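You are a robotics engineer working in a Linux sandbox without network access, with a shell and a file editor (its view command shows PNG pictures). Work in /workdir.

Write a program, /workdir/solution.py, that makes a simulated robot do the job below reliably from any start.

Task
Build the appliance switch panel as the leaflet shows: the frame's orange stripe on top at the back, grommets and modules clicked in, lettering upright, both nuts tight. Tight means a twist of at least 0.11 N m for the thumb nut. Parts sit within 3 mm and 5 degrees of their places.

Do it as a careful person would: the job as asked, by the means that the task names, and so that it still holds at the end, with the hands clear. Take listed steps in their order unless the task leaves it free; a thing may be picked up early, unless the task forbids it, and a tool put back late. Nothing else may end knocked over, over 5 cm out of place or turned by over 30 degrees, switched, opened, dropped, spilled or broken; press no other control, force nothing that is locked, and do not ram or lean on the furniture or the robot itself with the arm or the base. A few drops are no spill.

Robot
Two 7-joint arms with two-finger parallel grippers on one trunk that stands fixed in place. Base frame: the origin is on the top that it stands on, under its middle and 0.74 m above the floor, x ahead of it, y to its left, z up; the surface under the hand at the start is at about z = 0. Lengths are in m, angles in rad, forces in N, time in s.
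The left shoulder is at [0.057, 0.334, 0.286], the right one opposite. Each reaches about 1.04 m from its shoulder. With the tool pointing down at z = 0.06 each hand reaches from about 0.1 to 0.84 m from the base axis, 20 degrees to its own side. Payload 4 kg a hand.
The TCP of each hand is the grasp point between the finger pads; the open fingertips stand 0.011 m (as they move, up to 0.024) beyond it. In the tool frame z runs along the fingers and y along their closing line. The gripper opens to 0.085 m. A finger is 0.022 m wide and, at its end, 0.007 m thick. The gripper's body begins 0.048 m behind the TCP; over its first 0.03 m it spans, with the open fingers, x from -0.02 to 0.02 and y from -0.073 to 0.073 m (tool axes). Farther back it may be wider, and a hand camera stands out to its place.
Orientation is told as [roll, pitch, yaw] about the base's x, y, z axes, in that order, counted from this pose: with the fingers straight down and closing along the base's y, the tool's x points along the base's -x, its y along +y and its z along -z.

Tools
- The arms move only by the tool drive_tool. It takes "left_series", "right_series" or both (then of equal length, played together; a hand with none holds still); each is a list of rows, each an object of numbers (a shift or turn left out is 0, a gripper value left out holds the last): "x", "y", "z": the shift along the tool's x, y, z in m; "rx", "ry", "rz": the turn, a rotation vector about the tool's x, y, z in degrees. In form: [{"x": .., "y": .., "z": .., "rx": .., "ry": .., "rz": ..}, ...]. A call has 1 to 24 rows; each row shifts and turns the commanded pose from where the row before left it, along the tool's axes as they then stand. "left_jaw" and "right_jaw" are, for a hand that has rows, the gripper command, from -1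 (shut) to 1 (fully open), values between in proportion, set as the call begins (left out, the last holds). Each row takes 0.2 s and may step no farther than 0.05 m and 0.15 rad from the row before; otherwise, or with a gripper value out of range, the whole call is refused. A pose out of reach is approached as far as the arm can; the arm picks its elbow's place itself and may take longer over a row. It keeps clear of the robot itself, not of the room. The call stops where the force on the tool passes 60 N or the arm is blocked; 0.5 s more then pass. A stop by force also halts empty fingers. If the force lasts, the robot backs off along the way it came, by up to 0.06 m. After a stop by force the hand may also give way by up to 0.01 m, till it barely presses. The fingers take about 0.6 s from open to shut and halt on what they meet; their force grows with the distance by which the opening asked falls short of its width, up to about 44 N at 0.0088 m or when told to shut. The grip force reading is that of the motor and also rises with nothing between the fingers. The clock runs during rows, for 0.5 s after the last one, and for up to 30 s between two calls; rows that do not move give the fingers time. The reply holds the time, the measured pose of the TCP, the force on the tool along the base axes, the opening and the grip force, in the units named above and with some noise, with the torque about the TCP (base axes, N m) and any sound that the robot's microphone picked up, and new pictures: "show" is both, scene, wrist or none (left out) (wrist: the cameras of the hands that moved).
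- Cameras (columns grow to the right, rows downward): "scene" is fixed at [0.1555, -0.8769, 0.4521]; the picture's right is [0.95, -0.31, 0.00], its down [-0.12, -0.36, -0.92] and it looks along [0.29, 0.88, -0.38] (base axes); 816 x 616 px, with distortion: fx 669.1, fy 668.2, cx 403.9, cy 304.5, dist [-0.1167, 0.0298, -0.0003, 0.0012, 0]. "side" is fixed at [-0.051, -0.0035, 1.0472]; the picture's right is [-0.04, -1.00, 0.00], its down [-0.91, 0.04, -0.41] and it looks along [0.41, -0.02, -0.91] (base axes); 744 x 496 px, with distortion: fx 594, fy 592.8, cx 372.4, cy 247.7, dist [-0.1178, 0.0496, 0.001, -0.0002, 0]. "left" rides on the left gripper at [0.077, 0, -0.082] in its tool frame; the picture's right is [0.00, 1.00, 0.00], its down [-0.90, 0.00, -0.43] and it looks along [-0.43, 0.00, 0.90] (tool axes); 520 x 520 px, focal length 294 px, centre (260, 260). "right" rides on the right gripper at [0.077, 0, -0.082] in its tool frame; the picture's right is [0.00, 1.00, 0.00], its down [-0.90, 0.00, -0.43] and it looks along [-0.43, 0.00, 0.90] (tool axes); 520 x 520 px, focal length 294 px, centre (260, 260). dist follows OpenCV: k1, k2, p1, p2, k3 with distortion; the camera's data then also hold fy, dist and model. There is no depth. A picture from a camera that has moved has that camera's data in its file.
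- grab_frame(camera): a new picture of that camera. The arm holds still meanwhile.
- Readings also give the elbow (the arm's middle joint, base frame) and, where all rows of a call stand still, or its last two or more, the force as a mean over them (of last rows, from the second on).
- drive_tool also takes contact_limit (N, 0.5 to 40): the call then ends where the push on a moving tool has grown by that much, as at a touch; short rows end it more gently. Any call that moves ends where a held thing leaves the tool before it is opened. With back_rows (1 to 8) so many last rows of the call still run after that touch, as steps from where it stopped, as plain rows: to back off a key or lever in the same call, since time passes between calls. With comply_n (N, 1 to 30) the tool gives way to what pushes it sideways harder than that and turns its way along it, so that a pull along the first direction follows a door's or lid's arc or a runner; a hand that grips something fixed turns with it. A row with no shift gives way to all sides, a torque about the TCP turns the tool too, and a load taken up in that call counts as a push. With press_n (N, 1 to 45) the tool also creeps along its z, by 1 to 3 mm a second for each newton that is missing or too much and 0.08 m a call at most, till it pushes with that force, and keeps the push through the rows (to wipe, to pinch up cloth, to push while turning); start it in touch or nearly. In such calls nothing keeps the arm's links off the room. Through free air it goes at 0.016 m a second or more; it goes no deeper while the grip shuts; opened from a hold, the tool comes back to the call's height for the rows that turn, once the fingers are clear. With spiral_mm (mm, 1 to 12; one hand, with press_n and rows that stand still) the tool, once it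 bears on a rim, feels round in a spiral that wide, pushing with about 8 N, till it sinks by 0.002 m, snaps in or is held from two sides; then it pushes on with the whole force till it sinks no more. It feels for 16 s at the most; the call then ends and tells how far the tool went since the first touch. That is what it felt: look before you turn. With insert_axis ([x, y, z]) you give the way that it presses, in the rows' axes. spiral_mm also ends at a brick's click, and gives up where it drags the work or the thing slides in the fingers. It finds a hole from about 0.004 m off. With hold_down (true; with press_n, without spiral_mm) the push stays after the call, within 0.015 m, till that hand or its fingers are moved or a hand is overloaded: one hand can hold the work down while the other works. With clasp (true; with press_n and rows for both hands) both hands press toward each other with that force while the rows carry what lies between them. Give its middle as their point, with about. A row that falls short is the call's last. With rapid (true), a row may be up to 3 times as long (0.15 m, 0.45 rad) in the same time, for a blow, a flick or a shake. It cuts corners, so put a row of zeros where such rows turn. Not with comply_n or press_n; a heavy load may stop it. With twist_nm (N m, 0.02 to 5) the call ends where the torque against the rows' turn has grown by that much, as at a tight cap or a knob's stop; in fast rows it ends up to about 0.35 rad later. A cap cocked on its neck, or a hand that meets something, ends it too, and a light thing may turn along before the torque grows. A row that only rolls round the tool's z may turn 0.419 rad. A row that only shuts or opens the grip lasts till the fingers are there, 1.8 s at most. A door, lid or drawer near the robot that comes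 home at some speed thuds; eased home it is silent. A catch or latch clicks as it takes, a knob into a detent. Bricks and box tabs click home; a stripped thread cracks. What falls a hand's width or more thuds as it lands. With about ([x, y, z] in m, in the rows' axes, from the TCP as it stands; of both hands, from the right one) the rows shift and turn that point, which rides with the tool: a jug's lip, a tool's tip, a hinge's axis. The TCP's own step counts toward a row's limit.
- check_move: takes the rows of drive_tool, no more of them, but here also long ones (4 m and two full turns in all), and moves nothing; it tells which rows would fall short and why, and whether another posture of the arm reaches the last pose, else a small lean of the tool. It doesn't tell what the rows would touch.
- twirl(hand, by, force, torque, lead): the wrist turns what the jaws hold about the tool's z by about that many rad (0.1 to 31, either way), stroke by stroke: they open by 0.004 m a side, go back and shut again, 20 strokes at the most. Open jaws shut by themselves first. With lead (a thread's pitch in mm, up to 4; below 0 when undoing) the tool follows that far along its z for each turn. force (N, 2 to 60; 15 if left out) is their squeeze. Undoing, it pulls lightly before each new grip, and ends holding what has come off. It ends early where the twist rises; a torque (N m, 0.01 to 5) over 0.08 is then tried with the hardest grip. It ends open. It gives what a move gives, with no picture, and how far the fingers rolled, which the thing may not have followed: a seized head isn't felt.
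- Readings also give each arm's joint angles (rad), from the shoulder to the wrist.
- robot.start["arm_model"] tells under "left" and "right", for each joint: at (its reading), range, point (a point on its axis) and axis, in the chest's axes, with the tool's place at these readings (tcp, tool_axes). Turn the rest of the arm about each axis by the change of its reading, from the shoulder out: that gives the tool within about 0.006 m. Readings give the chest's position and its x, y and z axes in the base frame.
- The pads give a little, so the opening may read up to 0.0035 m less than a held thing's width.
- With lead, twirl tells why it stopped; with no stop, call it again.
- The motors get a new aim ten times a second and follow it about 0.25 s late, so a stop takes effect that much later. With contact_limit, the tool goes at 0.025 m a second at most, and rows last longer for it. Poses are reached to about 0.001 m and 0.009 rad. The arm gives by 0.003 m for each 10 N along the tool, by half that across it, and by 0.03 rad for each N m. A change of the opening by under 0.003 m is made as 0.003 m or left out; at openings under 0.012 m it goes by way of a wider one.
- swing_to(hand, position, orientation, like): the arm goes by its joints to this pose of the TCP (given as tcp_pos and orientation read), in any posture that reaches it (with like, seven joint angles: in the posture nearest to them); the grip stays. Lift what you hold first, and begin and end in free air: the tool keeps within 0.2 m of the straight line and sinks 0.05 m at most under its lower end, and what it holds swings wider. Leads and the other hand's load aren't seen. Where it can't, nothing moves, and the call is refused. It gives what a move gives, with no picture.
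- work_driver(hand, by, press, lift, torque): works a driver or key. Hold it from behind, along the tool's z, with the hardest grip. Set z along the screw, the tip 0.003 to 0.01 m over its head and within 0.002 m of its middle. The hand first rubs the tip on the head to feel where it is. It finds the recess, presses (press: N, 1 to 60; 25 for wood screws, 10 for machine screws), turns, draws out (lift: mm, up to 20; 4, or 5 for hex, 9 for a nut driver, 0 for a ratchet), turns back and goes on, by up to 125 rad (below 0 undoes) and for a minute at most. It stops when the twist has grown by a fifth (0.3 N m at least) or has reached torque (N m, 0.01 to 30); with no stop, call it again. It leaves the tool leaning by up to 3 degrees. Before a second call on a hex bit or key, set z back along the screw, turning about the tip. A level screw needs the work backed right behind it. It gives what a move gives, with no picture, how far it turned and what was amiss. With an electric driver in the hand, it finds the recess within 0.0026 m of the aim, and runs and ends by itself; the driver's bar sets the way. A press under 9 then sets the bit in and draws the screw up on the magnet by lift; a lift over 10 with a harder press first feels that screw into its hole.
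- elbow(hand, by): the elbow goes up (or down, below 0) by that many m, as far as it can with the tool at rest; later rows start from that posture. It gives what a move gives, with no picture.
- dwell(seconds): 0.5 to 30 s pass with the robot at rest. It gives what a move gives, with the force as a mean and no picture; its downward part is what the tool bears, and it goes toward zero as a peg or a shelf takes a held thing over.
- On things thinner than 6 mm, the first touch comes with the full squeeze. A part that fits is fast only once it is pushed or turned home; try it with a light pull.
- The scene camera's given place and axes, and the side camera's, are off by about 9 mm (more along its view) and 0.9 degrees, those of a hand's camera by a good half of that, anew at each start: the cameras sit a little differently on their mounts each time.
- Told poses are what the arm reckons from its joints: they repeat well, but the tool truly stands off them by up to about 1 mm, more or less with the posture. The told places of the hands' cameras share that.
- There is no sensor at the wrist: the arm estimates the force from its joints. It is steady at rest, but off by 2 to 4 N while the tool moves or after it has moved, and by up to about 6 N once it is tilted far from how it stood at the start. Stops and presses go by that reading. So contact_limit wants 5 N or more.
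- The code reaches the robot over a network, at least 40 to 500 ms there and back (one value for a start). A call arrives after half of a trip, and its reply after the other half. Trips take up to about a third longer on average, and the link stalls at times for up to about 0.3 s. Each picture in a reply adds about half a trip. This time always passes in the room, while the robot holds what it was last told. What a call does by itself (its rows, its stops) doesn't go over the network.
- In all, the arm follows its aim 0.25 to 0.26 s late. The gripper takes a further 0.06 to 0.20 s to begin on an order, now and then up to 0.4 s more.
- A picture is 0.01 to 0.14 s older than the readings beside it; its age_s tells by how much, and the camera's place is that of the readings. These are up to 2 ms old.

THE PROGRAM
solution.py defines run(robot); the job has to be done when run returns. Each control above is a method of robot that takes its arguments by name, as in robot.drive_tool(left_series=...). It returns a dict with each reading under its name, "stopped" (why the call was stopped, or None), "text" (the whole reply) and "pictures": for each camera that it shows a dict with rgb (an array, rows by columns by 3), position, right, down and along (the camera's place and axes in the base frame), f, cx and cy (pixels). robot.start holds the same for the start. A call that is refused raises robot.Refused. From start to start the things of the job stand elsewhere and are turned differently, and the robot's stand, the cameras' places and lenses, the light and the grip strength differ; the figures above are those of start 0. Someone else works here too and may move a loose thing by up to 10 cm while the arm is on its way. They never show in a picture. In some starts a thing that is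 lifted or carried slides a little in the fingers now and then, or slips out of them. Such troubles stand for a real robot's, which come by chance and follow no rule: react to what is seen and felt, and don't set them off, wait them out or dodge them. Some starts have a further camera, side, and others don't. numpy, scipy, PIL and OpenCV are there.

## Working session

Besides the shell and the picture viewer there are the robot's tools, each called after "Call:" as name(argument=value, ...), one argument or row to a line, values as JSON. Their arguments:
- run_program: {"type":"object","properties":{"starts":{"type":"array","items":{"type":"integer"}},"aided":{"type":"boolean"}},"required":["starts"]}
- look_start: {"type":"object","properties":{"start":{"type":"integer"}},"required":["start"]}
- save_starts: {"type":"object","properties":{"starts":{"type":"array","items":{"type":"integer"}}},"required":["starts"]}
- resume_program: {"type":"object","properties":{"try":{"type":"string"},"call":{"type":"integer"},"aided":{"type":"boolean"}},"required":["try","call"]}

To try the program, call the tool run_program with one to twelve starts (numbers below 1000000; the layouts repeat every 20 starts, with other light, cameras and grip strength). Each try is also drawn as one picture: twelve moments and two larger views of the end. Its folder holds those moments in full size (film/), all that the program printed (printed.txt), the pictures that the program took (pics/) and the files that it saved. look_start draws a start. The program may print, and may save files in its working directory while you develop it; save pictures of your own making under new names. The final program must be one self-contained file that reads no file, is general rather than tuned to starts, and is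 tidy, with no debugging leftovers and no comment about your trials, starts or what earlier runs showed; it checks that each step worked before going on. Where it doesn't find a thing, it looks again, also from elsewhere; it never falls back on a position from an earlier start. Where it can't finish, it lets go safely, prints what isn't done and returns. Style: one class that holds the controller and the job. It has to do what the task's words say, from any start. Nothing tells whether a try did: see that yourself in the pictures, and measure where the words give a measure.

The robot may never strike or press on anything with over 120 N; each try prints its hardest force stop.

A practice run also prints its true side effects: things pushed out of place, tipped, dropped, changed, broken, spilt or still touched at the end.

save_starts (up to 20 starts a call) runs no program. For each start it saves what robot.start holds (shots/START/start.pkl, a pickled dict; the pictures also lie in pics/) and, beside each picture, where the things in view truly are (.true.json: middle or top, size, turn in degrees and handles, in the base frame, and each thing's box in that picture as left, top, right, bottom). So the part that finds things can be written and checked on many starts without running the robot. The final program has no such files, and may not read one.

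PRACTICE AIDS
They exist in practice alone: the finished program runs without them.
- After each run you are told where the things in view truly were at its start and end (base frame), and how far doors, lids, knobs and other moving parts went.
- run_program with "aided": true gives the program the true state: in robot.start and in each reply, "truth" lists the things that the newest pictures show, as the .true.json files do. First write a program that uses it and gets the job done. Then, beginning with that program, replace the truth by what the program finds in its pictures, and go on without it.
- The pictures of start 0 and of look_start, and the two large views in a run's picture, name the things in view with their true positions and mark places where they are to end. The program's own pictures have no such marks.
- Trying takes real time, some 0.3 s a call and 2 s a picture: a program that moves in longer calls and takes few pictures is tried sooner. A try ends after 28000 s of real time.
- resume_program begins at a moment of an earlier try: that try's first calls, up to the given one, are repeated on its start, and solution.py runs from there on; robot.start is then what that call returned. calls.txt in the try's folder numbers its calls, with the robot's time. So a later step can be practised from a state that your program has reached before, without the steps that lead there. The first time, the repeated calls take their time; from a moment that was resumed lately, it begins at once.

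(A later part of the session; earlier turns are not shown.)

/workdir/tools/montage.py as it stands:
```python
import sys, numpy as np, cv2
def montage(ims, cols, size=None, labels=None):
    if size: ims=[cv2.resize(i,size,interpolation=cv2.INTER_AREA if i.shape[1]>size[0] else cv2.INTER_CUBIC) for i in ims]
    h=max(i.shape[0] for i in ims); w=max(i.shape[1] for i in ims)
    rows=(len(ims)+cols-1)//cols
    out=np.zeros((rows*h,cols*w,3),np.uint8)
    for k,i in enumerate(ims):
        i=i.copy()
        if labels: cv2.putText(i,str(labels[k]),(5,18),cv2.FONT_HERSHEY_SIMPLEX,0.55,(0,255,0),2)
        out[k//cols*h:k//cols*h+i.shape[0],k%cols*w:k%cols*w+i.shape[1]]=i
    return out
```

Call:
run_program(
  starts=[0],
  aided=true,
)

```text
start 0: the program ran to its end; ended at 163 s after 131 calls; force stops 0; side effects: none; picture: runs/006_start0/film.png
truly, at the start (base frame, m): grid frame middle [0.297, -0.343, 0.018], turned -78.0 degrees; brown fuse carrier middle [0.148, 0.066, 0.016], turned 52.0 degrees; red fuse carrier middle [0.299, 0.072, 0.016], turned 131.0 degrees; brown fuse carrier middle [0.49, 0.094, 0.016], turned 65.0 degrees; red fuse carrier middle [0.548, 0.296, 0.016], turned -3.0 degrees; brass cover plate middle [0.5, -0.295, 0.017], turned -90.0 degrees; cable grommet middle [0.349, -0.17, 0.009], turned -145.0 degrees; cable grommet middle [0.328, -0.229, 0.009], turned 110.0 degrees; blue rocker module middle [0.545, 0.144, 0.012], turned 5.0 degrees; fuse module middle [0.378, 0.101, 0.018], turned -72.0 degrees; yellow rocker module middle [0.519, 0.397, 0.012], turned 102.0 degrees; fuse module middle [0.354, 0.167, 0.012], turned 67.0 degrees; green rocker module middle [0.464, 0.165, 0.02], turned -109.0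 degrees; fuse module middle [0.28, 0.193, 0.012], turned 1.0 degrees; black rocker module middle [0.546, 0.231, 0.012], turned 165.0 degrees; fuse module middle [0.446, 0.231, 0.012], turned -164.0 degrees
truly, at the end (base frame, m): grid frame middle [0.365, -0.04, 0.062], turned -90.0 degrees; brown fuse carrier middle [0.148, 0.066, 0.016], turned 52.0 degrees; red fuse carrier middle [0.299, 0.072, 0.016], turned 131.0 degrees; brown fuse carrier middle [0.334, -0.079, 0.076], turned 90.0 degrees; red fuse carrier middle [0.548, 0.296, 0.016], turned -3.0 degrees; brass cover plate middle [0.365, -0.04, 0.067], turned -90.0 degrees; cable grommet middle [0.349, -0.17, 0.009], turned -145.0 degrees; cable grommet middle [0.328, -0.229, 0.009], turned 110.0 degrees; blue rocker module middle [0.545, 0.144, 0.012], turned 5.0 degrees; fuse module middle [0.335, -0.08, 0.062], turned -90.0 degrees; yellow rocker module middle [0.519, 0.397, 0.012], turned 102.0 degrees; fuse module middle [0.354, 0.167, 0.012], turned 67.0 degrees; green rocker module middle [0.397, -0.079, 0.064], turned -90.0 degrees; fuse module middle [0.308, 0.195, 0.012], turned -4.0 degrees; black rocker module middle [0.546, 0.231, 0.012], turned 165.0 degrees; fuse module middle [0.446, 0.231, 0.012], turned -164.0 degrees
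.5 -79.2  94.3] o [0.009, 0.0, -1.571] F [-5.3, -5.5, 30.1] M [0.08, -0.25, 0.09] w 0.034 g 44.1  [] []
press40 t 108.2 p [334.1 -79.6  92.9] o [0.009, 0.003, -1.571] F [-6.3, -7.9, 39.8] M [0.15, -0.02, 0.15] w 0.034 g 43.9  ['heard: snap'] ['heard']
open t 111.0 p [333.6 -80.6  92.6] o [0.007, 0.003, -1.571] F [-0.6, -0.5, 0.4] M [0.29, -0.18, -0.04] w 0.0444 g 0.2  [] []
   truth [([0.335, -0.08, 0.062], -90.0, 0), ([0.354, 0.167, 0.012], 67.0, 86), ([0.308, 0.195, 0.012], -4.0, 86), ([0.446, 0.231, 0.012], -164.0, 86)]
pre t 118.0 p [488.8  93.7  46.9] o [0.003, -0.005, -0.436] F [-0.7, 1.1, 0.3] M [-0.07, -0.29, -0.05] w 0.0304 g 0.1  [] []
grip t 119.6 p [488.8  93.7  47. ] o [0.002, 0.004, -0.437] F [-0.9, 0.3, 0.3] M [0.03, -0.29, -0.03] w 0.012 g 43.9  [] []
lift t 121.6 p [489.8  93.8 160.2] o [0.002, -0.005, -0.436] F [-1.6, 2.0, -1.2] M [-0.22, -0.52, 0.09] w 0.012 g 43.3  [] []
over t 125.6 p [335.  -78.9 131.2] o [0.0, 0.002, 0.002] F [-1.1, 1.2, 0.2] M [-0.09, -0.38, 0.15] w 0.012 g 43.7  [] []
touch t 127.0 p [334.8 -79.  125.1] o [0.0, 0.002, 0.002] F [-1.5, 0.5, -0.1] M [0.14, -0.35, 0.1] w 0.012 g 44.0 STOP:True [''] ['stopped in row 4 (right hand)']
press10 t 128.7 p [334.5 -78.9 124.9] o [-0.005, -0.002, -0.002] F [-2.7, -1.3, 9.4] M [0.03, -0.25, 0.09] w 0.012 g 43.3  [] []
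press20 t 130.5 p [334.3 -79.  124.7] o [-0.007, -0.002, -0.002] F [-3.8, -3.3, 19.3] M [-0.07, -0.22, 0.12] w 0.012 g 43.8  [] []
press30 t 132.3 p [334.  -79.2 124.4] o [-0.007, 0.0, 0.002] F [-6.4, -4.8, 29.2] M [-0.1, -0.14, 0.17] w 0.012 g 44.3  [] []
open t 134.2 p [334.1 -79.1 124.6] o [-0.007, 0.0, 0.002] F [-2.3, 1.2, -0.1] M [-0.02, -0.61, -0.03] w 0.0216 g 0.0  [] []
   truth [([0.148, 0.066, 0.016], 52.0, 0), ([0.334, -0.079, 0.076], 90.0, 0)]
pre t 145.4 p [ 499.3 -294.3   42.2] o [-0.002, -0.004, -1.573] F [-1.5, 0.8, 0.0] M [-0.08, -0.51, -0.13] w 0.0396 g 0.2  [] []
grip t 147.0 p [ 500.2 -294.7   42.4] o [-0.002, -0.004, -1.573] F [-1.0, 0.4, -0.5] M [0.11, -0.42, -0.13] w 0.026 g 43.7  [] []
lift t 149.0 p [ 498.2 -295.5  160.6] o [0.003, -0.002, -1.564] F [-1.3, -0.2, -2.8] M [0.18, -0.57, -0.1] w 0.026 g 44.0  [] []
over t 153.1 p [364.6 -40.4 117.1] o [0.0, 0.002, -1.566] F [-0.6, 0.6, -1.9] M [0.07, -0.13, -0.05] w 0.026 g 43.6  [] []
   truth [([0.365, -0.04, 0.092], -90.0, 0)]
open t 154.9 p [364.6 -40.4 117.2] o [0.0, 0.002, -1.566] F [-0.7, 0.3, 0.2] M [0.12, -0.16, -0.04] w 0.0304 g 0.0  [] []
   truth [([0.365, -0.04, 0.067], -90.0, 0)]
```

```bash
cd /workdir; d=$(ls -d runs/* | tail -1); cat $d/printed.txt | sed 's/ M \[[^]]*\]//' | cut -c1-300; python3 - <<'E'
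import sys,glob; sys.path.insert(0,'tools')
from montage import *
import pickle
L=pickle.load(open(sorted(glob.glob('runs/*/log.pkl'))[-1],'rb'))
ims=[cv2.cvtColor(l['pic']['rgb'] if l['cam']=='scene' else cv2.rotate(l['pic']['rgb'],cv2.ROTATE_180),cv2.COLOR_RGB2BGR) for l in L]
cv2.imwrite('view/a.png',montage(ims,7,(290,290),[f"{i} {l['name']}" for i,l in enumerate(L)]))
E
```

```text
pre t 20.7 p [255.6 192.6 135.2] o [0.004, -0.257, 0.016] F [-0.7, 1.0, -0.1] w 0.056 g 0.0  ['left hand out of reach, approached as far as the arm can: row 1 (row 1: joint 4 at its end (1 is at the shoulder); short by 0.009 m and 0.0 rad)'] []
grip t 22.6 p [255.7 192.4 135.3] o [0.004, -0.257, 0.016] F [-0.6, 1.0, -0.1] w 0.0 g 35.1  [] []
{'stopped': None, 'text': 'left hand would fall short: row 1 (row 1: joint 4 at its end (1 is at the shoulder); short by 0.123 m and 0.646 rad; no clear posture reaches the last pose from here; it does with the tool turned by [-0.262, 0.0, 0.0] rad about the base axes)', 'left hand would fall short'
turned t 31.3 p [249.8 200.5  69.8] o [0.012, 1.236, 1.58] F [-0.1, 3.2, -2.3] w 0.0 g 35.6  [] []
   truth [([0.378, 0.101, 0.018], -72.0, 0), ([0.354, 0.167, 0.012], 67.0, 86), ([0.28, 0.193, 0.012], 1.0, 86), ([0.446, 0.231, 0.012], -164.0, 86)]
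down t 33.8 p [249.9 200.5  30.1] o [0.012, 1.236, 1.58] F [-1.2, 3.7, -0.3] w 0.0 g 34.8  [] []
   truth [([0.378, 0.101, 0.018], -72.0, 0), ([0.354, 0.167, 0.012], 67.0, 86), ([0.308, 0.195, 0.012], -4.0, 86), ([0.446, 0.231, 0.012], -164.0, 86)]
pre t 44.1 p [ 321.4 -337.3   34.4] o [0.002, 0.002, 0.215] F [-1.3, 1.2, 0.6] w 0.066 g 0.0  [] []
grip t 45.4 p [ 321.4 -337.3   34.7] o [0.0, 0.0, 0.215] F [-1.3, 1.4, 0.3] w 0.0552 g 42.5  [] []
lift t 47.4 p [ 322.1 -338.1  159.9] o [0.0, 0.0, 0.213] F [-1.4, 0.5, -1.9] w 0.0552 g 43.4  [] []
over t 52.9 p [390.6 -40.4 108.9] o [-0.004, -0.004, -0.002] F [-1.7, 0.6, -1.9] w 0.0552 g 43.3  [] []
   truth [([0.366, -0.04, 0.092], -90.0, 0)]
touch t 55.4 p [390.7 -39.8  78.5] o [-0.002, -0.004, -0.002] F [-1.6, 0.8, -0.2] w 0.0552 g 42.8 STOP:True [''] ['stopped in row 6 (right hand)']
open t 56.8 p [390.8 -39.9  78.5] o [-0.002, -0.004, -0.002] F [-1.0, 0.8, 0.1] w 0.0664 g 0.1  [] []
   truth [([0.366, -0.04, 0.062], -90.0, 0)]
pre t 65.1 p [464.4 164.6  48.3] o [-0.004, 0.002, -1.909] F [-1.7, 1.1, 0.6] w 0.0524 g 0.0  [] []
grip t 66.7 p [464.5 164.6  48.6] o [-0.004, 0.003, -1.909] F [-1.9, 1.1, 0.4] w 0.034 g 43.7  [] []
lift t 68.7 p [463.4 164.2 159.9] o [-0.002, -0.002, -1.902] F [-1.8, -0.1, 0.0] w 0.034 g 43.8  [] []
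over t 72.7 p [395.7 -79.7 118. ] o [-0.005, 0.005, -1.572] F [-1.0, 0.9, -0.8] w 0.034 g 43.8  [] []
touch t 74.9 p [395.9 -79.1  93.1] o [-0.005, 0.004, -1.571] F [-1.6, 1.5, 1.1] w 0.034 g 43.5 STOP:True [''] ['stopped in row 6 (right hand)']
press10 t 76.7 p [396.2 -78.7  93.1] o [-0.003, 0.005, -1.572] F [-2.1, -0.6, 9.7] w 0.034 g 43.9  [] []
press20 t 78.5 p [396.4 -78.6  92.8] o [0.0, 0.004, -1.569] F [-4.0, -0.6, 18.1] w 0.034 g 44.5  [] []
press30 t 80.3 p [396.5 -78.6  92.7] o [0.0, 0.006, -1.571] F [-5.9, -2.6, 28.0] w 0.034 g 44.2  [] []
press40 t 82.1 p [396.5 -78.5  92.6] o [0.0, 0.004, -1.571] F [-7.6, -5.6, 41.1] w 0.034 g 43.6  [] []
open t 84.0 p [396.4 -78.5  92.5] o [0.0, 0.004, -1.571] F [-0.6, 1.0, -0.9] w 0.044 g 0.1  [] []
   truth [([0.397, -0.079, 0.064], -90.0, 0)]
pre t 90.9 p [376.8 101.5  48.4] o [0.002, -0.002, -1.257] F [-1.6, 1.3, 0.1] w 0.052 g 0.2  [] []
grip t 92.6 p [377.1 101.5  49.5] o [0.005, 0.004, -1.257] F [-2.2, 1.4, 1.0] w 0.034 g 43.9  [] []
lift t 94.6 p [377.2 100.3 159.3] o [-0.003, 0.002, -1.265] F [-2.1, 1.0, -2.0] w 0.034 g 43.4  [] []
over t 99.0 p [334.1 -79.7 118.7] o [0.004, 0.002, -1.574] F [-0.8, 1.5, 0.2] w 0.034 g 43.7  [] []
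touch t 101.1 p [334.3 -79.9  94.8] o [0.004, 0.002, -1.574] F [-1.5, 0.1, 0.6] w 0.034 g 44.0 STOP:True [''] ['stopped in row 6 (right hand)']
press10 t 102.8 p [334.6 -79.5  94.6] o [0.007, 0.002, -1.572] F [-2.9, -1.6, 10.0] w 0.034 g 43.7  [] []
press20 t 104.6 p [334.6 -79.4  94.5] o [0.009, 0.0, -1.572] F [-4.2, -3.6, 20.2] w 0.034 g 44.0  [] []
press30 t 106.4 p [334.5 -79.2  94.3] o [0.009, 0.0, -1.571] F [-5.3, -5.5, 30.1] w 0.034 g 44.1  [] []
press40 t 108.2 p [334.1 -79.6  92.9] o [0.009, 0.003, -1.571] F [-6.3, -7.9, 39.8] w 0.034 g 43.9  ['heard: snap'] ['heard']
open t 111.0 p [333.6 -80.6  92.6] o [0.007, 0.003, -1.571] F [-0.6, -0.5, 0.4] w 0.0444 g 0.2  [] []
   truth [([0.335, -0.08, 0.062], -90.0, 0), ([0.354, 0.167, 0.012], 67.0, 86), ([0.308, 0.195, 0.012], -4.0, 86), ([0.446, 0.231, 0.012], -164.0, 86)]
pre t 118.0 p [488.8  93.7  46.9] o [0.003, -0.005, -0.436] F [-0.7, 1.1, 0.3] w 0.0304 g 0.1  [] []
grip t 119.6 p [488.8  93.7  47. ] o [0.002, 0.004, -0.437] F [-0.9, 0.3, 0.3] w 0.012 g 43.9  [] []
lift t 121.6 p [489.8  93.8 160.2] o [0.002, -0.005, -0.436] F [-1.6, 2.0, -1.2] w 0.012 g 43.3  [] []
over t 125.6 p [335.  -78.9 131.2] o [0.0, 0.002, 0.002] F [-1.1, 1.2, 0.2] w 0.012 g 43.7  [] []
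touch t 127.0 p [334.8 -79.  125.1] o [0.0, 0.002, 0.002] F [-1.5, 0.5, -0.1] w 0.012 g 44.0 STOP:True [''] ['stopped in row 4 (right hand)']
press10 t 128.7 p [334.5 -78.9 124.9] o [-0.005, -0.002, -0.002] F [-2.7, -1.3, 9.4] w 0.012 g 43.3  [] []
press20 t 130.5 p [334.3 -79.  124.7] o [-0.007, -0.002, -0.002] F [-3.8, -3.3, 19.3] w 0.012 g 43.8  [] []
press30 t 132.3 p [334.  -79.2 124.4] o [-0.007, 0.0, 0.002] F [-6.4, -4.8, 29.2] w 0.012 g 44.3  [] []
open t 134.2 p [334.1 -79.1 124.6] o [-0.007, 0.0, 0.002] F [-2.3, 1.2, -0.1] w 0.0216 g 0.0  [] []
   truth [([0.148, 0.066, 0.016], 52.0, 0), ([0.334, -0.079, 0.076], 90.0, 0)]
pre t 145.4 p [ 499.3 -294.3   42.2] o [-0.002, -0.004, -1.573] F [-1.5, 0.8, 0.0] w 0.0396 g 0.2  [] []
grip t 147.0 p [ 500.2 -294.7   42.4] o [-0.002, -0.004, -1.573] F [-1.0, 0.4, -0.5] w 0.026 g 43.7  [] []
lift t 149.0 p [ 498.2 -295.5  160.6] o [0.003, -0.002, -1.564] F [-1.3, -0.2, -2.8] w 0.026 g 44.0  [] []
over t 153.1 p [364.6 -40.4 117.1] o [0.0, 0.002, -1.566] F [-0.6, 0.6, -1.9] w 0.026 g 43.6  [] []
   truth [([0.365, -0.04, 0.092], -90.0, 0)]
open t 154.9 p [364.6 -40.4 117.2] o [0.0, 0.002, -1.566] F [-0.7, 0.3, 0.2] w 0.0304 g 0.0  [] []
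   truth [([0.365, -0.04, 0.067], -90.0, 0)]
```

```bash
cd /workdir; ls; ls tools runs view; cat tools/base.py; cat solution.py
```

```text
pics
runs
shots
solution.py
start0
tools
view
runs:
002_start0
003_start20
004_start0
005_start0
006_start0

tools:
__pycache__
ba.py
base.py
box0.pkl
m_box.py
m_box2.py
m_fin.py
m_mod.py
m_parts.py
meas.py
montage.py

view:
a.png
b.png
side0.png
side10.png
import numpy as np, cv2, pickle, time
from scipy.spatial.transform import Rotation as Rot
R0=np.diag([-1.,1,-1])
def rpy(r,p,y): return Rot.from_euler('xyz',[r,p,y]).as_matrix()@R0
def to_rpy(R): return Rot.from_matrix(R@R0).as_euler('xyz')
CAM_P=np.array([0.077,0,-0.082]); CAM_A=np.array([-0.4305,0,0.9026])
class X:
    def __init__(s,robot):
        s.r=robot; s.last=robot.start; s.log=[]
    def pose(s,h):
        return np.array(s.last[h+'_tcp_pos'],float), rpy(*s.last[h+'_orientation'])
    def rows(s,p0,Ra,p1,Rb,step=0.045,turn=0.14):
        rv=Rot.from_matrix(Ra.T@Rb).as_rotvec()
        n=int(max(1,np.ceil(np.linalg.norm(p1-p0)/step),np.ceil(np.linalg.norm(rv)/turn)))
        out=[];R=Ra
        for i in range(n):
            d=R.T@(p1-p0)/n; r=np.degrees(rv/n)
            out.append(dict(x=d[0],y=d[1],z=d[2],rx=r[0],ry=r[1],rz=r[2]))
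            R=R@Rot.from_rotvec(rv/n).as_matrix()
        return [{k:float(v) for k,v in r.items()} for r in out]
    def drive(s,h,rows,jaw=None,**kw):
        a={h+'_series':rows}
        if jaw is not None: a[h+'_jaw']=float(np.clip(jaw/0.085*2-1,-1,1))
        s.last=s.r.drive_tool(**a,**kw); return s.last
    def go(s,h,p,R=None,jaw=None,step=0.045,hold=0,**kw):
        p0,Ra=s.pose(h)
        if R is None: R=Ra
        rows=s.rows(p0,Ra,np.array(p,float),R,step)+[{'x':0.}]*hold
        while rows:
            s.drive(h,rows[:24],jaw,**kw); rows=rows[24:]
            if s.last['stopped']: print('STOP',s.last['stopped']); break
        return s.last
    def look(s,h,target,dist,R,name=None,jaw=None):
        cam=np.array(target)-R@CAM_A*dist
        s.go(h,cam-R@CAM_P,R,jaw=jaw,hold=1)
        return s.grab(h,name)
    def grab(s,h,name=None):
        r=s.r.grab_frame(camera=h)
        p=r['pictures'][h]
        s.log.append(dict(name=name,cam=h,pic=p,read={k:v for k,v in s.last.items() if k!='pictures'},truth=r.get('truth')))
        return p
    def save(s,n='log.pkl'):
        pickle.dump(s.log,open(n,'wb'))
def tip(w): return 0.011+np.sqrt(0.0575**2-(w/2-0.0056)**2)-0.044
def brief(r,h,tag=''):
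    extra=[l for l in r['text'].split('\n') if not l.startswith(('left_','right_','chest','time','left joints','right joints'))]
    print(tag,'t',r['time'],'p',np.round(np.array(r[h+'_tcp_pos'])*1000,1),'o',r[h+'_orientation'],'F',r[h+'_contact_force'],'M',r[h+'_wrist_torque'],'w',r[h+'_gripper_width'],'g',r[h+'_grip_force'],'STOP:%s'%r['stopped'] if r['stopped'] else '',extra,[k for k in r if not k.startswith(('left','right','chest')) and k not in ('stopped','text','time','truth','pictures')])
import sys; sys.path.insert(0,'/workdir/tools')
from base import *
mm=lambda *a:np.array(a)/1000
def run(robot):
    x=X(robot); h='right'; Z={'x':0.}
    x.go('left',[0.4,0.2,0.25],rpy(0,0,0),jaw=0.04)
    x.go(h,[0.4,-0.15,0.3],rpy(0,0,1.2)); x.go(h,[0.4,-0.03,0.37],rpy(0,-1.1,1.57),hold=2); x.grab(h,'hand')
    x.go('left',[0.4,0.2,0.25],rpy(0,0,1.57),hold=2); x.grab(h,'hand')
    x.go('left',[0.4,0.2,0.25],rpy(0,0,1.57),hold=4,jaw=0.085); x.grab(h,'hand')
    x.go(h,[0.4,-0.25,0.3],rpy(0,0,0))
    B=mm(364.75,-40.25,0)
    def tr(n):
        print('   truth',[(t['centre'],t['yaw'],t['tilt']) for t in robot.grab_frame(camera='side')['truth'] if n in t['name']])
    # stand up with the left hand
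    h='left'; al=np.radians(15)
    R=rpy(0,-al,np.radians(1)); 
    p=mm(280,193,0)+mm(-16.5,0,5)-R[:,2]*tip(0.034)
    x.go(h,[p[0],p[1],0.16],R,jaw=0.056); x.go(h,p-R[:,2]*0.03,R); x.go(h,p,R,step=0.01,hold=1); brief(x.last,h,'pre'); x.grab(h,'pre')
    x.drive(h,[Z]*3,jaw=0); brief(x.last,h,'grip'); x.go(h,[p[0],p[1],0.16],R,hold=2); x.grab(h,'held')
    x.go(h,[0.3,0.3,0.16],rpy(0,0,1.57))
    R2=rpy(0,np.radians(86)-al,1.57)
    rows=x.rows(*x.pose(h),mm(240,80,90),R2,step=1,turn=3); c=robot.check_move(left_series=rows); print(c)
    x.go(h,mm(300,200,160),R2); x.go(h,mm(250,200,70),R2,hold=2); brief(x.last,h,'turned'); x.grab(h,'turned'); x.grab('scene','turned'); tr('fuse mod')
    q,R3=x.pose(h); x.drive(h,x.rows(q,R3,q-mm(0,0,40),R3,step=0.005),contact_limit=6); brief(x.last,h,'down')
    x.drive(h,[Z]*3,jaw=0.056); q,_=x.pose(h); x.go(h,q+mm(0,0,100)); tr('fuse mod')
    x.go(h,[0.25,0.55,0.3],rpy(0,0,1.57))
    h='right'
    def pick(p,yaw,w,op):
        R=rpy(0,0,np.radians(yaw)); p=p+[0,0,tip(w)]
        q,_=x.pose(h); x.go(h,[q[0],q[1],0.16])
        x.go(h,[p[0],p[1],0.16],R,jaw=op); x.go(h,p+[0,0,.03],R); x.go(h,p,R,step=0.01); brief(x.last,h,'pre')
        x.drive(h,[Z]*3,jaw=0); brief(x.last,h,'grip')
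        x.go(h,[p[0],p[1],0.16],R,hold=4); brief(x.last,h,'lift'); x.grab(h,'held')
    def over(p,yaw,w,dz):
        R=rpy(0,0,np.radians(yaw)); p=p+[0,0,tip(w)]
        x.go(h,[p[0],p[1],0.16],R); x.go(h,p+[0,0,dz+0.01],R); x.go(h,p+[0,0,dz],R,hold=2); brief(x.last,h,'over'); x.grab(h,'over')
    def push(d,forces):
        x.drive(h,[{'z':d/6}]*6,contact_limit=8); x.last['stopped']=bool(x.last['stopped']); x.last['text']=''; brief(x.last,h,'touch')
        for f in forces:
            x.drive(h,[Z]*6,press_n=f); brief(x.last,h,'press%d'%f)
    def leave(op):
        x.drive(h,[Z]*3,jaw=op); brief(x.last,h,'open'); q,_=x.pose(h); x.go(h,[q[0],q[1],0.16],hold=1); x.grab(h,'after')
    a=np.radians(-77.64); F=mm(296.7,-343.1,14)-0.026*np.array([np.sin(a),-np.cos(a),0])
    pick(F,12.36,0.055,0.066)
    over(B+mm(26,0,58),0,0.055,0.03); tr('frame'); push(0.036,()); leave(0.066); tr('frame')
    pick(mm(463.6,164.4,25.5),-109.1+90,0.034,0.052) if 0 else pick(mm(463.6,164.4,25.5),-109.1,0.034,0.052)
    over(B+mm(30.7,-39,68.5),-90,0.034,0.027); push(0.03,(10,20,30,40)); leave(0.044); tr('green')
    pick(mm(377.2,100.7,25.5),-72.2,0.034,0.052)
    over(B+mm(-30.7,-39,68.5),-90,0.034,0.027); push(0.03,(10,20,30,40)); leave(0.044); tr('fuse mod')
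    pick(mm(489.9,93.6,23),65-90,0.012,0.03)
    over(B+mm(-30.7,-39,80),0,0.012,0.027); push(0.03,(10,20,30)); leave(0.022); tr('brown')
    x.look(h,B+[0,0,0.07],0.2,rpy(0,-0.6,0),'side'); x.look(h,B+[0,0,0.07],0.2,rpy(0,0,0),'side')
    pick(mm(499.4,-294.8,18),-89.93,0.024,0.04)
    x.grab('scene','cover')
    over(B+mm(0,0,93),-90,0.024,0.0); tr('cover'); leave(0.03); tr('cover')
    x.look(h,B+[0,0,0.07],0.2,rpy(0,-0.6,0),'side'); x.look(h,B+[0,0,0.07],0.2,rpy(0,0,0),'side')
    x.look(h,mm(510,-20,0),0.22,rpy(0,0.3,0),'nut')
    x.save()
```

```bash
cd /workdir; cat tools/meas.py; cat tools/m_box.py; cat tools/m_parts.py; cat tools/m_mod.py; cat tools/montage.py
```

```text
# dev tool: joint fit of camera mount, poses and dimensions to picture edges
import sys; sys.path.insert(0,'/workdir/tools')
from base import *
from montage import montage
from scipy.optimize import least_squares
from scipy.ndimage import map_coordinates, gaussian_filter1d
from types import SimpleNamespace as NS
np.set_printoptions(precision=2,suppress=True,linewidth=170)
def loft(lo,hi,col):
    lo=np.array(lo,float)/1000;hi=np.array(hi,float)/1000;n=len(lo);nx=np.roll(np.arange(n),-1)
    N=np.vstack([np.cross(hi[nx]-lo,hi-lo[nx]),np.cross(lo[2]-lo[0],lo[1]-lo[0]),np.cross(hi[1]-hi[0],hi[2]-hi[0])])
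    Q=np.vstack([lo,lo[0],hi[0]]);N/=np.linalg.norm(N,axis=1)[:,None]
    c=(lo.mean(0)+hi.mean(0))/2; N*=np.sign(((Q-c)*N).sum(1))[:,None]
    E=np.stack([np.vstack([lo,hi,lo]),np.vstack([lo[nx],hi[nx],hi])],1)
    return NS(N=N,d=(N*Q).sum(1),E=E,col=col)
def rect(x0,x1,y0,y1,z): return [(x0,y0,z),(x1,y0,z),(x1,y1,z),(x0,y1,z)]
def block(x0,x1,y0,y1,z0,z1,col): return loft(rect(x0,x1,y0,y1,z0),rect(x0,x1,y0,y1,z1),col)
def cb(w,l,z0,z1,col,x=0,y=0): return block(x-w/2,x+w/2,y-l/2,y+l/2,z0,z1,col)
def drum(d,z0,z1,col,x=0,y=0,d1=None,n=24):
    a=np.arange(n)*2*np.pi/n;k=0.5*(1+(np.pi/n)**2/6)
    ring=lambda d,z:np.c_[x+d*k*np.cos(a),y+d*k*np.sin(a),z+0*a]
    return loft(ring(d,z0),ring(d if d1 is None else d1,z1),col)
def cast(S,o,D):
    best=np.full(len(D),np.inf);nb=np.zeros((len(D),3));cb_=np.full(len(D),-1)
    for s in S:
        nd=D@s.N.T; nd[nd==0]=1e-12; t=(s.d-s.N@o)/nd
        tin=np.where(nd<0,t,-np.inf);k=tin.argmax(1);a=tin[np.arange(len(D)),k];b=np.where(nd>0,t,np.inf).min(1)
        h=(a<=b)&(a>0)&(a<best);best[h]=a[h];nb[h]=s.N[k[h]];cb_[h]=s.col
    return best,nb,cb_
def T6(x):
    T=np.eye(4);T[:3,:3]=Rot.from_rotvec(x[:3]).as_matrix();T[:3,3]=x[3:6];return T
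def pose(x,y,z,yaw,tilt=0):
    T=np.eye(4);T[:3,:3]=Rot.from_euler('yz',[tilt,yaw],degrees=True).as_matrix();T[:3,3]=np.array([x,y,z])/1000;return T
MNOM=np.eye(4);MNOM[:3,:3]=Rot.from_euler('xyz',[-25.46,0,90],degrees=True).as_matrix();MNOM[:3,3]=[0.077,0,-0.0815]
def camT(l,mode='cam'):
    p=l['pic'];T=np.eye(4);T[:3,:3]=np.stack([p['right'],p['down'],p['along']],1);T[:3,3]=p['position']
    T[:3,:3]=Rot.from_matrix(T[:3,:3]).as_matrix()
    if mode=='tcp': T[:3,3]=np.array(l['read'][l['cam']+'_tcp_pos'])+T[:3,:3]@MNOM[:3,:3].T@MNOM[:3,3]
    return T
F=293.5;C=259.5
def proj(T,P):
    Q=P@T[:3,:3].T+T[:3,3];return Q[:,:2]/Q[:,2:]*F+C
def samples(S,T,gap=5):
    E=np.vstack([s.E for s in S]);a=proj(T,E[:,0]);b=proj(T,E[:,1]);ln=np.linalg.norm(b-a,axis=1)
    n=np.clip(np.round(ln/gap),1,200).astype(int)*(ln>0.8);idx=np.repeat(np.arange(len(E)),n)
    t=(np.arange(len(idx))-np.repeat(np.cumsum(n)-n,n)+0.5)/n[idx]
    P=E[idx,0]+(E[idx,1]-E[idx,0])*t[:,None];uv=proj(T,P);tg=((b-a)/np.maximum(ln,1e-9)[:,None])[idx];nr=tg[:,::-1]*[1,-1]
    Ti=np.linalg.inv(T);z=(P@T[:3,:3].T+T[:3,3])[:,2]
    h=[cast(S,Ti[:3,3],np.c_[(uv+nr*e-C)/F,np.ones(len(uv))]@Ti[:3,:3].T) for e in (-0.05,0.05)]
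    near=np.minimum(h[0][0],h[1][0]);far=np.maximum(h[0][0],h[1][0])
    with np.errstate(invalid='ignore'):
        ok=(np.abs(near-z)<0.0003)&((far-near>0.0015)|((h[0][1]*h[1][1]).sum(1)<0.8)|(h[0][2]!=h[1][2]))
    ok&=(uv>4).all(1)&(uv<515).all(1)
    return idx[ok],t[ok],uv[ok],nr[ok]
def search(img,uv,nr,R):
    if not len(uv): return uv,np.zeros(0)
    s=np.arange(-2*R-2,2*R+2.01,0.5);tg=nr[:,::-1]*[1,-1]
    pts=uv[:,None,None]+nr[:,None,None]*s[None,:,None,None]+tg[:,None,None]*np.array([-1.5,0,1.5])[None,None,:,None]
    pr=cv2.remap(img,pts.reshape(len(uv),-1,2).astype('f4'),None,cv2.INTER_LINEAR).reshape(len(uv),len(s),3,3).mean(2)
    g=np.linalg.norm(gaussian_filter1d(pr,1.2,axis=1,order=1),axis=2)*2
    pk=np.zeros_like(g);pk[:,1:-1]=g[:,1:-1]*((g[:,1:-1]>=g[:,:-2])&(g[:,1:-1]>g[:,2:]))
    k=np.clip((np.sqrt(pk)*np.exp(-s**2/(2*R*R))).argmax(1),1,len(s)-2);i=np.arange(len(uv))
    a,b,c=g[i,k-1],g[i,k],g[i,k+1];off=s[k]+0.25*(a-c)/np.minimum(a-2*b+c,-1e-6)
    return uv+nr*off[:,None],np.clip(b/12,0,1)
def fingermask(uv):
    u=np.abs(uv[:,0]-260);return (uv[:,1]>300)&(u>105)
def fit(L,model,dims,T0,mount,free,Rs=(6,4,2.5,1.5,1,1),fitmount=False,fitpose=(0,1,2,3,4,5),mode='cam',perview=0,mask=fingermask,intool=False):
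    dims=dict(dims);Tc=[camT(l,mode) if not intool else MNOM for l in L];imgs=[l['pic']['rgb'].astype('f4') for l in L];V=np.zeros((len(L),6))
    def mk(d,l): return model(NS(**d),l) if intool else model(NS(**d))
    for R in Rs:
        obs=[]
        for i in range(len(L)):
            T=np.linalg.inv(Tc[i]@T6(V[i])@mount)@T0;idx,t,uv,nr=samples(mk(dims,L[i]),T)
            if mask: k=~mask(uv);idx,t,uv,nr=idx[k],t[k],uv[k],nr[k]
            q,w=search(imgs[i],uv,nr,R);obs.append((idx,t,q,nr,w))
        def un(x):
            d=dict(dims);d.update({k:dims[k]+x[j] for j,k in enumerate(free)});j=len(free)
            p=np.zeros(6);p[list(fitpose)]=x[j:j+len(fitpose)]*np.array([.01]*3+[.001]*3)[list(fitpose)];j+=len(fitpose)
            M=mount
            if fitmount: M=mount@T6(x[j:j+6]*([.01]*3+[.001]*3));j+=6
            v=V.copy()
            if perview: v[:,3:]+=x[j:].reshape(-1,3)*.001
            return d,T0@T6(p),M,v
        def res(x,split=False):
            d,To,M,v=un(x);o=[]
            if not intool: E=np.vstack([s.E for s in mk(d,None)])
            for i,(idx,t,q,nr,w) in enumerate(obs):
                if intool: E=np.vstack([s.E for s in mk(d,L[i])])
                P=E[idx,0]+(E[idx,1]-E[idx,0])*t[:,None]
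                o.append(((proj(np.linalg.inv(Tc[i]@T6(v[i])@M)@To,P)-q)*nr).sum(1)*w)
            if split: return o
            return np.concatenate(o+[x*0.05,v[:,3:].ravel()*1000*perview])
        x=least_squares(res,np.zeros(len(free)+len(fitpose)+6*fitmount+(3*len(L) if perview else 0)),loss='cauchy',f_scale=max(R/3,.3),max_nfev=8).x
        r=res(x,True);dims,T0,mount,V=un(x)
    print('med',np.array([np.median(np.abs(a)) for a in r]))
    print({k:round(float(dims[k]),2) for k in free});print('pose',T0[:3,3]*1000,Rot.from_matrix(T0[:3,:3]).as_euler('xyz',degrees=True))
    if fitmount: print('mount',np.degrees(Rot.from_matrix(mount[:3,:3]).as_rotvec()),mount[:3,3]*1000)
    if perview: print((np.einsum('nij,nj->ni',np.array(Tc)[:,:3,:3],V[:,3:])*1000).T)
    return dims,T0,mount,V
def overlay(L,model,dims,T0,mount,size=480,mode='cam',V=None,intool=False,pad=8):
    out=[]
    for i,l in enumerate(L):
        T=np.linalg.inv((MNOM if intool else camT(l,mode))@(np.eye(4) if V is None else T6(V[i]))@mount)@T0
        idx,t,uv,nr=samples(model(NS(**dims),l) if intool else model(NS(**dims)),T,2)
        c=(uv.max(0)+uv.min(0))/2;k=size/((uv.max(0)-uv.min(0)).max()+2*pad)
        A=np.array([[-k,0,size/2+k*c[0]],[0,-k,size/2+k*c[1]]])
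        im=cv2.warpAffine(l['pic']['rgb'][...,::-1],A,(size,size),flags=cv2.INTER_CUBIC)
        im=(255*(im/255.)**0.7).astype('u1')
        for q in uv@A[:,:2].T+A[:,2]: cv2.circle(im,tuple(int(round(a*8)) for a in q),5,(255,0,255),-1,cv2.LINE_AA,3)
        out.append(im)
    return out
from meas import *
L=pickle.load(open('/workdir/runs/004_start0/log.pkl','rb'))
def box(d):
    S=[cb(d.bw,d.bl,0,d.bh,0)]
    o=d.ow/2;p=d.ol/2
    S+=[block(-o,o,-p,p,d.bh,d.fz,1),block(-o,-o+d.t,-p,p,d.bh,d.h,1),block(o-d.t,o,-p,p,d.bh,d.h,1),block(-o,o,-p,-p+d.t,d.bh,d.h,1),block(-o,o,p-d.t,p,d.bh,d.h,1)]
    for s in (-1,1):
        S+=[drum(d.hd,d.fz-1,d.fz+.02,2,s*d.hx,d.hy),drum(d.sd,d.lz,d.sz,3,s*d.sx,n=12),block(s*d.lx,s*(o-d.t),-d.lw/2,d.lw/2,d.lz-d.lt,d.lz,1)]
    return S
D=dict(bw=204,bl=194,bh=20,ow=140,ol=140,fz=22,t=2,h=64,hd=20,hx=25,hy=0,sd=6,sx=62,lz=62,sz=90,lx=55,lw=12,lt=3)
if __name__=='__main__':
    M=T6(np.load('/tmp/mount_cam.npy')[:6]*[1,1,1,1,1,.7])
    T=pose(355,-34,0,-90)
    cv2.imwrite('/workdir/view/a.png',montage(overlay([L[i] for i in (3,5,11,14,2,9)],box,D,T,M,600,pad=20),3))
from m_box import *
_,Tb,M=pickle.load(open('box0.pkl','rb')); M[:3,3]=np.array([-2.45,0.56,7.92])/1000
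def plate(W,Ln,z0,z1,xs,y0,y1,hx,hw,col=0):
    # windows xs (list of (a,b)) at y0..y1 both signs; square holes
    S=[]
    for s in (-1,1):
        f=lambda a,b:sorted((s*a,s*b))
        S+=[block(-W/2,W/2,*f(y1,Ln/2),z0,z1,col),block(-W/2,W/2,*f(hw/2,y0),z0,z1,col),block(*f(hx+hw/2,W/2),-hw/2,hw/2,z0,z1,col)]
        e=[-W/2]+[v for ab in xs for v in ab]+[W/2]
        S+=[block(e[i],e[i+1],*f(y0,y1),z0,z1,col) for i in range(0,len(e),2)]
    return S+[block(-hx+hw/2,hx-hw/2,-hw/2,hw/2,z0,z1,col)]
def frame(d):
    return plate(d.W,d.L,-d.t,0,[((i-1.5)*d.p-d.w/2,(i-1.5)*d.p+d.w/2) for i in range(4)],d.y0,d.y1,d.hx,d.hw)+[block(-d.sw/2,d.sw/2,d.s0,d.s1,-1,.02,1)]
def cover(d):
    return plate(d.W,d.L,-d.t,0,[(-d.w/2,d.w/2)],d.y0,d.y1,d.hx,d.hw)
def grommet(d): return [drum(d.d,d.z0,d.z1,0),drum(d.n,0,d.z0,0),drum(d.i,d.z1-1,d.z1+.02,1)]
def nut(d): return [drum(d.d,0,d.z0,0),drum(d.d,d.z0,d.z1,0,d1=d.i)]
if __name__=='__main__':
    ims=[]
    D=dict(W=137,L=137,t=8,p=25.5,w=22.6,y0=12,y1=47,hx=60.5,hw=7,sw=116,s0=55,s1=65)
    B=L[21:26];D,T,_,V=fit(B,frame,D,pose(297,-343,22,-78),M,list(D),Rs=(3,2,1.5,1,1,.7),mode='tcp',perview=1)
    ims+=overlay(B,frame,D,T,M,600,'tcp',V)[0:5:2]
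    D=dict(W=146,L=146,t=10,w=104,y0=12,y1=48,hx=60.5,hw=7)
    B=L[26:31];D,T,_,V=fit(B,cover,D,pose(500,-295,23,-90),M,list(D),Rs=(3,2,1.5,1,1,.7),mode='tcp',perview=1)
    ims+=overlay(B,cover,D,T,M,600,'tcp',V)[0:5:2]
    D=dict(d=26,z0=8,z1=18,n=20,i=14)
    B=L[31:34];D,T,_,V=fit(B,grommet,D,pose(349,-170,0,0),M,list(D),Rs=(3,2,1.5,1,1,.7),mode='tcp',perview=1,fitpose=(3,4))
    a=overlay(B,grommet,D,T,M,300,'tcp',V)
    D=dict(d=15,z0=16,z1=18,i=12)
    B=[L[i] for i in (34,35,55)];D,T,_,V=fit(B,nut,D,pose(513,-43,0,0),M,list(D),Rs=(5,3,2,1.5,1,1,.7),mode='tcp',perview=1,fitpose=(3,4))
    a+=overlay(B,nut,D,T,M,300,'tcp',V)
    cv2.imwrite('/workdir/view/a.png',np.vstack([montage(ims,3),montage(a,6)]))
from m_parts import *
def base(d): return [cb(d.bw,d.bl,0,d.f0,0),cb(d.fw,d.fl,d.f0,d.f1,1)]
def rocker(d):
    return base(d)+[cb(d.hw,d.hl,d.f1,d.h,2),loft(rect(-d.rw/2,d.rw/2,-d.rl/2,d.rl/2,d.h-1),[(-d.rw/2,-d.rl/2,d.r0),(d.rw/2,-d.rl/2,d.r0),(d.rw/2,d.rl/2,d.r1),(-d.rw/2,d.rl/2,d.r1)],2)]
def fuse(d): return base(d)+[cb(d.hw,d.hl,d.f1,d.h,1),cb(d.pw,d.pl,d.h-1,d.h+.02,2)]
def carrier(d): return [cb(d.w,d.l,0,d.h,0)]
if __name__=='__main__':
    a=[]
    kw=dict(Rs=(2.5,2,1.5,1,1,.7),mode='tcp',perview=2)
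    D=dict(d=26,z0=7,z1=18,n=20,i=14)
    B=L[31:34];D,T,_,V=fit(B,grommet,D,pose(349,-170,0,0),M,list(D),fitpose=(3,4),**kw)
    a+=overlay(B,grommet,D,T,M,320,'tcp',V)
    D=dict(d=15,z0=16,z1=18,i=12)
    B=[L[i] for i in (34,35,36)];D,T,_,V=fit(B,nut,D,pose(511,-47,0,0),M,list(D),Rs=(5,3,2,1.5,1,1,.7),mode='tcp',perview=2,fitpose=(3,4))
    a+=overlay(B,nut,D,T,M,320,'tcp',V)
    D=dict(bw=22,bl=36,f0=22,f1=24,fw=25,fl=42,hw=23,hl=35,h=36,rw=19,rl=29,r0=40,r1=36.3)
    B=[L[i] for i in (37,38,39,40,54,55)];D,T,_,V=fit(B,rocker,D,pose(464,165,0,-109),M,list(D),fitpose=(2,3,4),**kw)
    a+=overlay(B,rocker,D,T,M,320,'tcp',V)
    D=dict(bw=22,bl=36,f0=22,f1=24,fw=25,fl=42,hw=23,hl=35,h=36,pw=14,pl=26)
    B=[L[i] for i in (41,42,43,44,39,47)];D,T,_,V=fit(B,fuse,D,pose(378,101,0,-72),M,list(D),fitpose=(2,3,4),**kw)
    a+=overlay(B,fuse,D,T,M,320,'tcp',V)
    B=[L[i] for i in (45,46,47,48)];T=pose(280,193,12,181,86);T=T@T6([0,0,0,0,0,-.018]);D,T,_,V=fit(B,fuse,D,T,M,list(D),**kw)
    a+=overlay(B,fuse,D,T,M,320,'tcp',V)
    D=dict(w=12,l=24,h=31)
    B=[L[i] for i in (49,50,51,52,54,55)];D,T,_,V=fit(B,carrier,D,pose(490,94,0,65),M,list(D),fitpose=(2,3,4),**kw)
    a+=overlay(B,carrier,D,T,M,320,'tcp',V)[1:3]
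    cv2.imwrite('/workdir/view/a.png',montage(a,6))
import sys, numpy as np, cv2
def montage(ims, cols, size=None, labels=None):
    if size: ims=[cv2.resize(i,size,interpolation=cv2.INTER_AREA if i.shape[1]>size[0] else cv2.INTER_CUBIC) for i in ims]
    h=max(i.shape[0] for i in ims); w=max(i.shape[1] for i in ims)
    rows=(len(ims)+cols-1)//cols
    out=np.zeros((rows*h,cols*w,3),np.uint8)
    for k,i in enumerate(ims):
        i=i.copy()
        if labels: cv2.putText(i,str(labels[k]),(5,18),cv2.FONT_HERSHEY_SIMPLEX,0.55,(0,255,0),2)
        out[k//cols*h:k//cols*h+i.shape[0],k%cols*w:k%cols*w+i.shape[1]]=i
    return out
```

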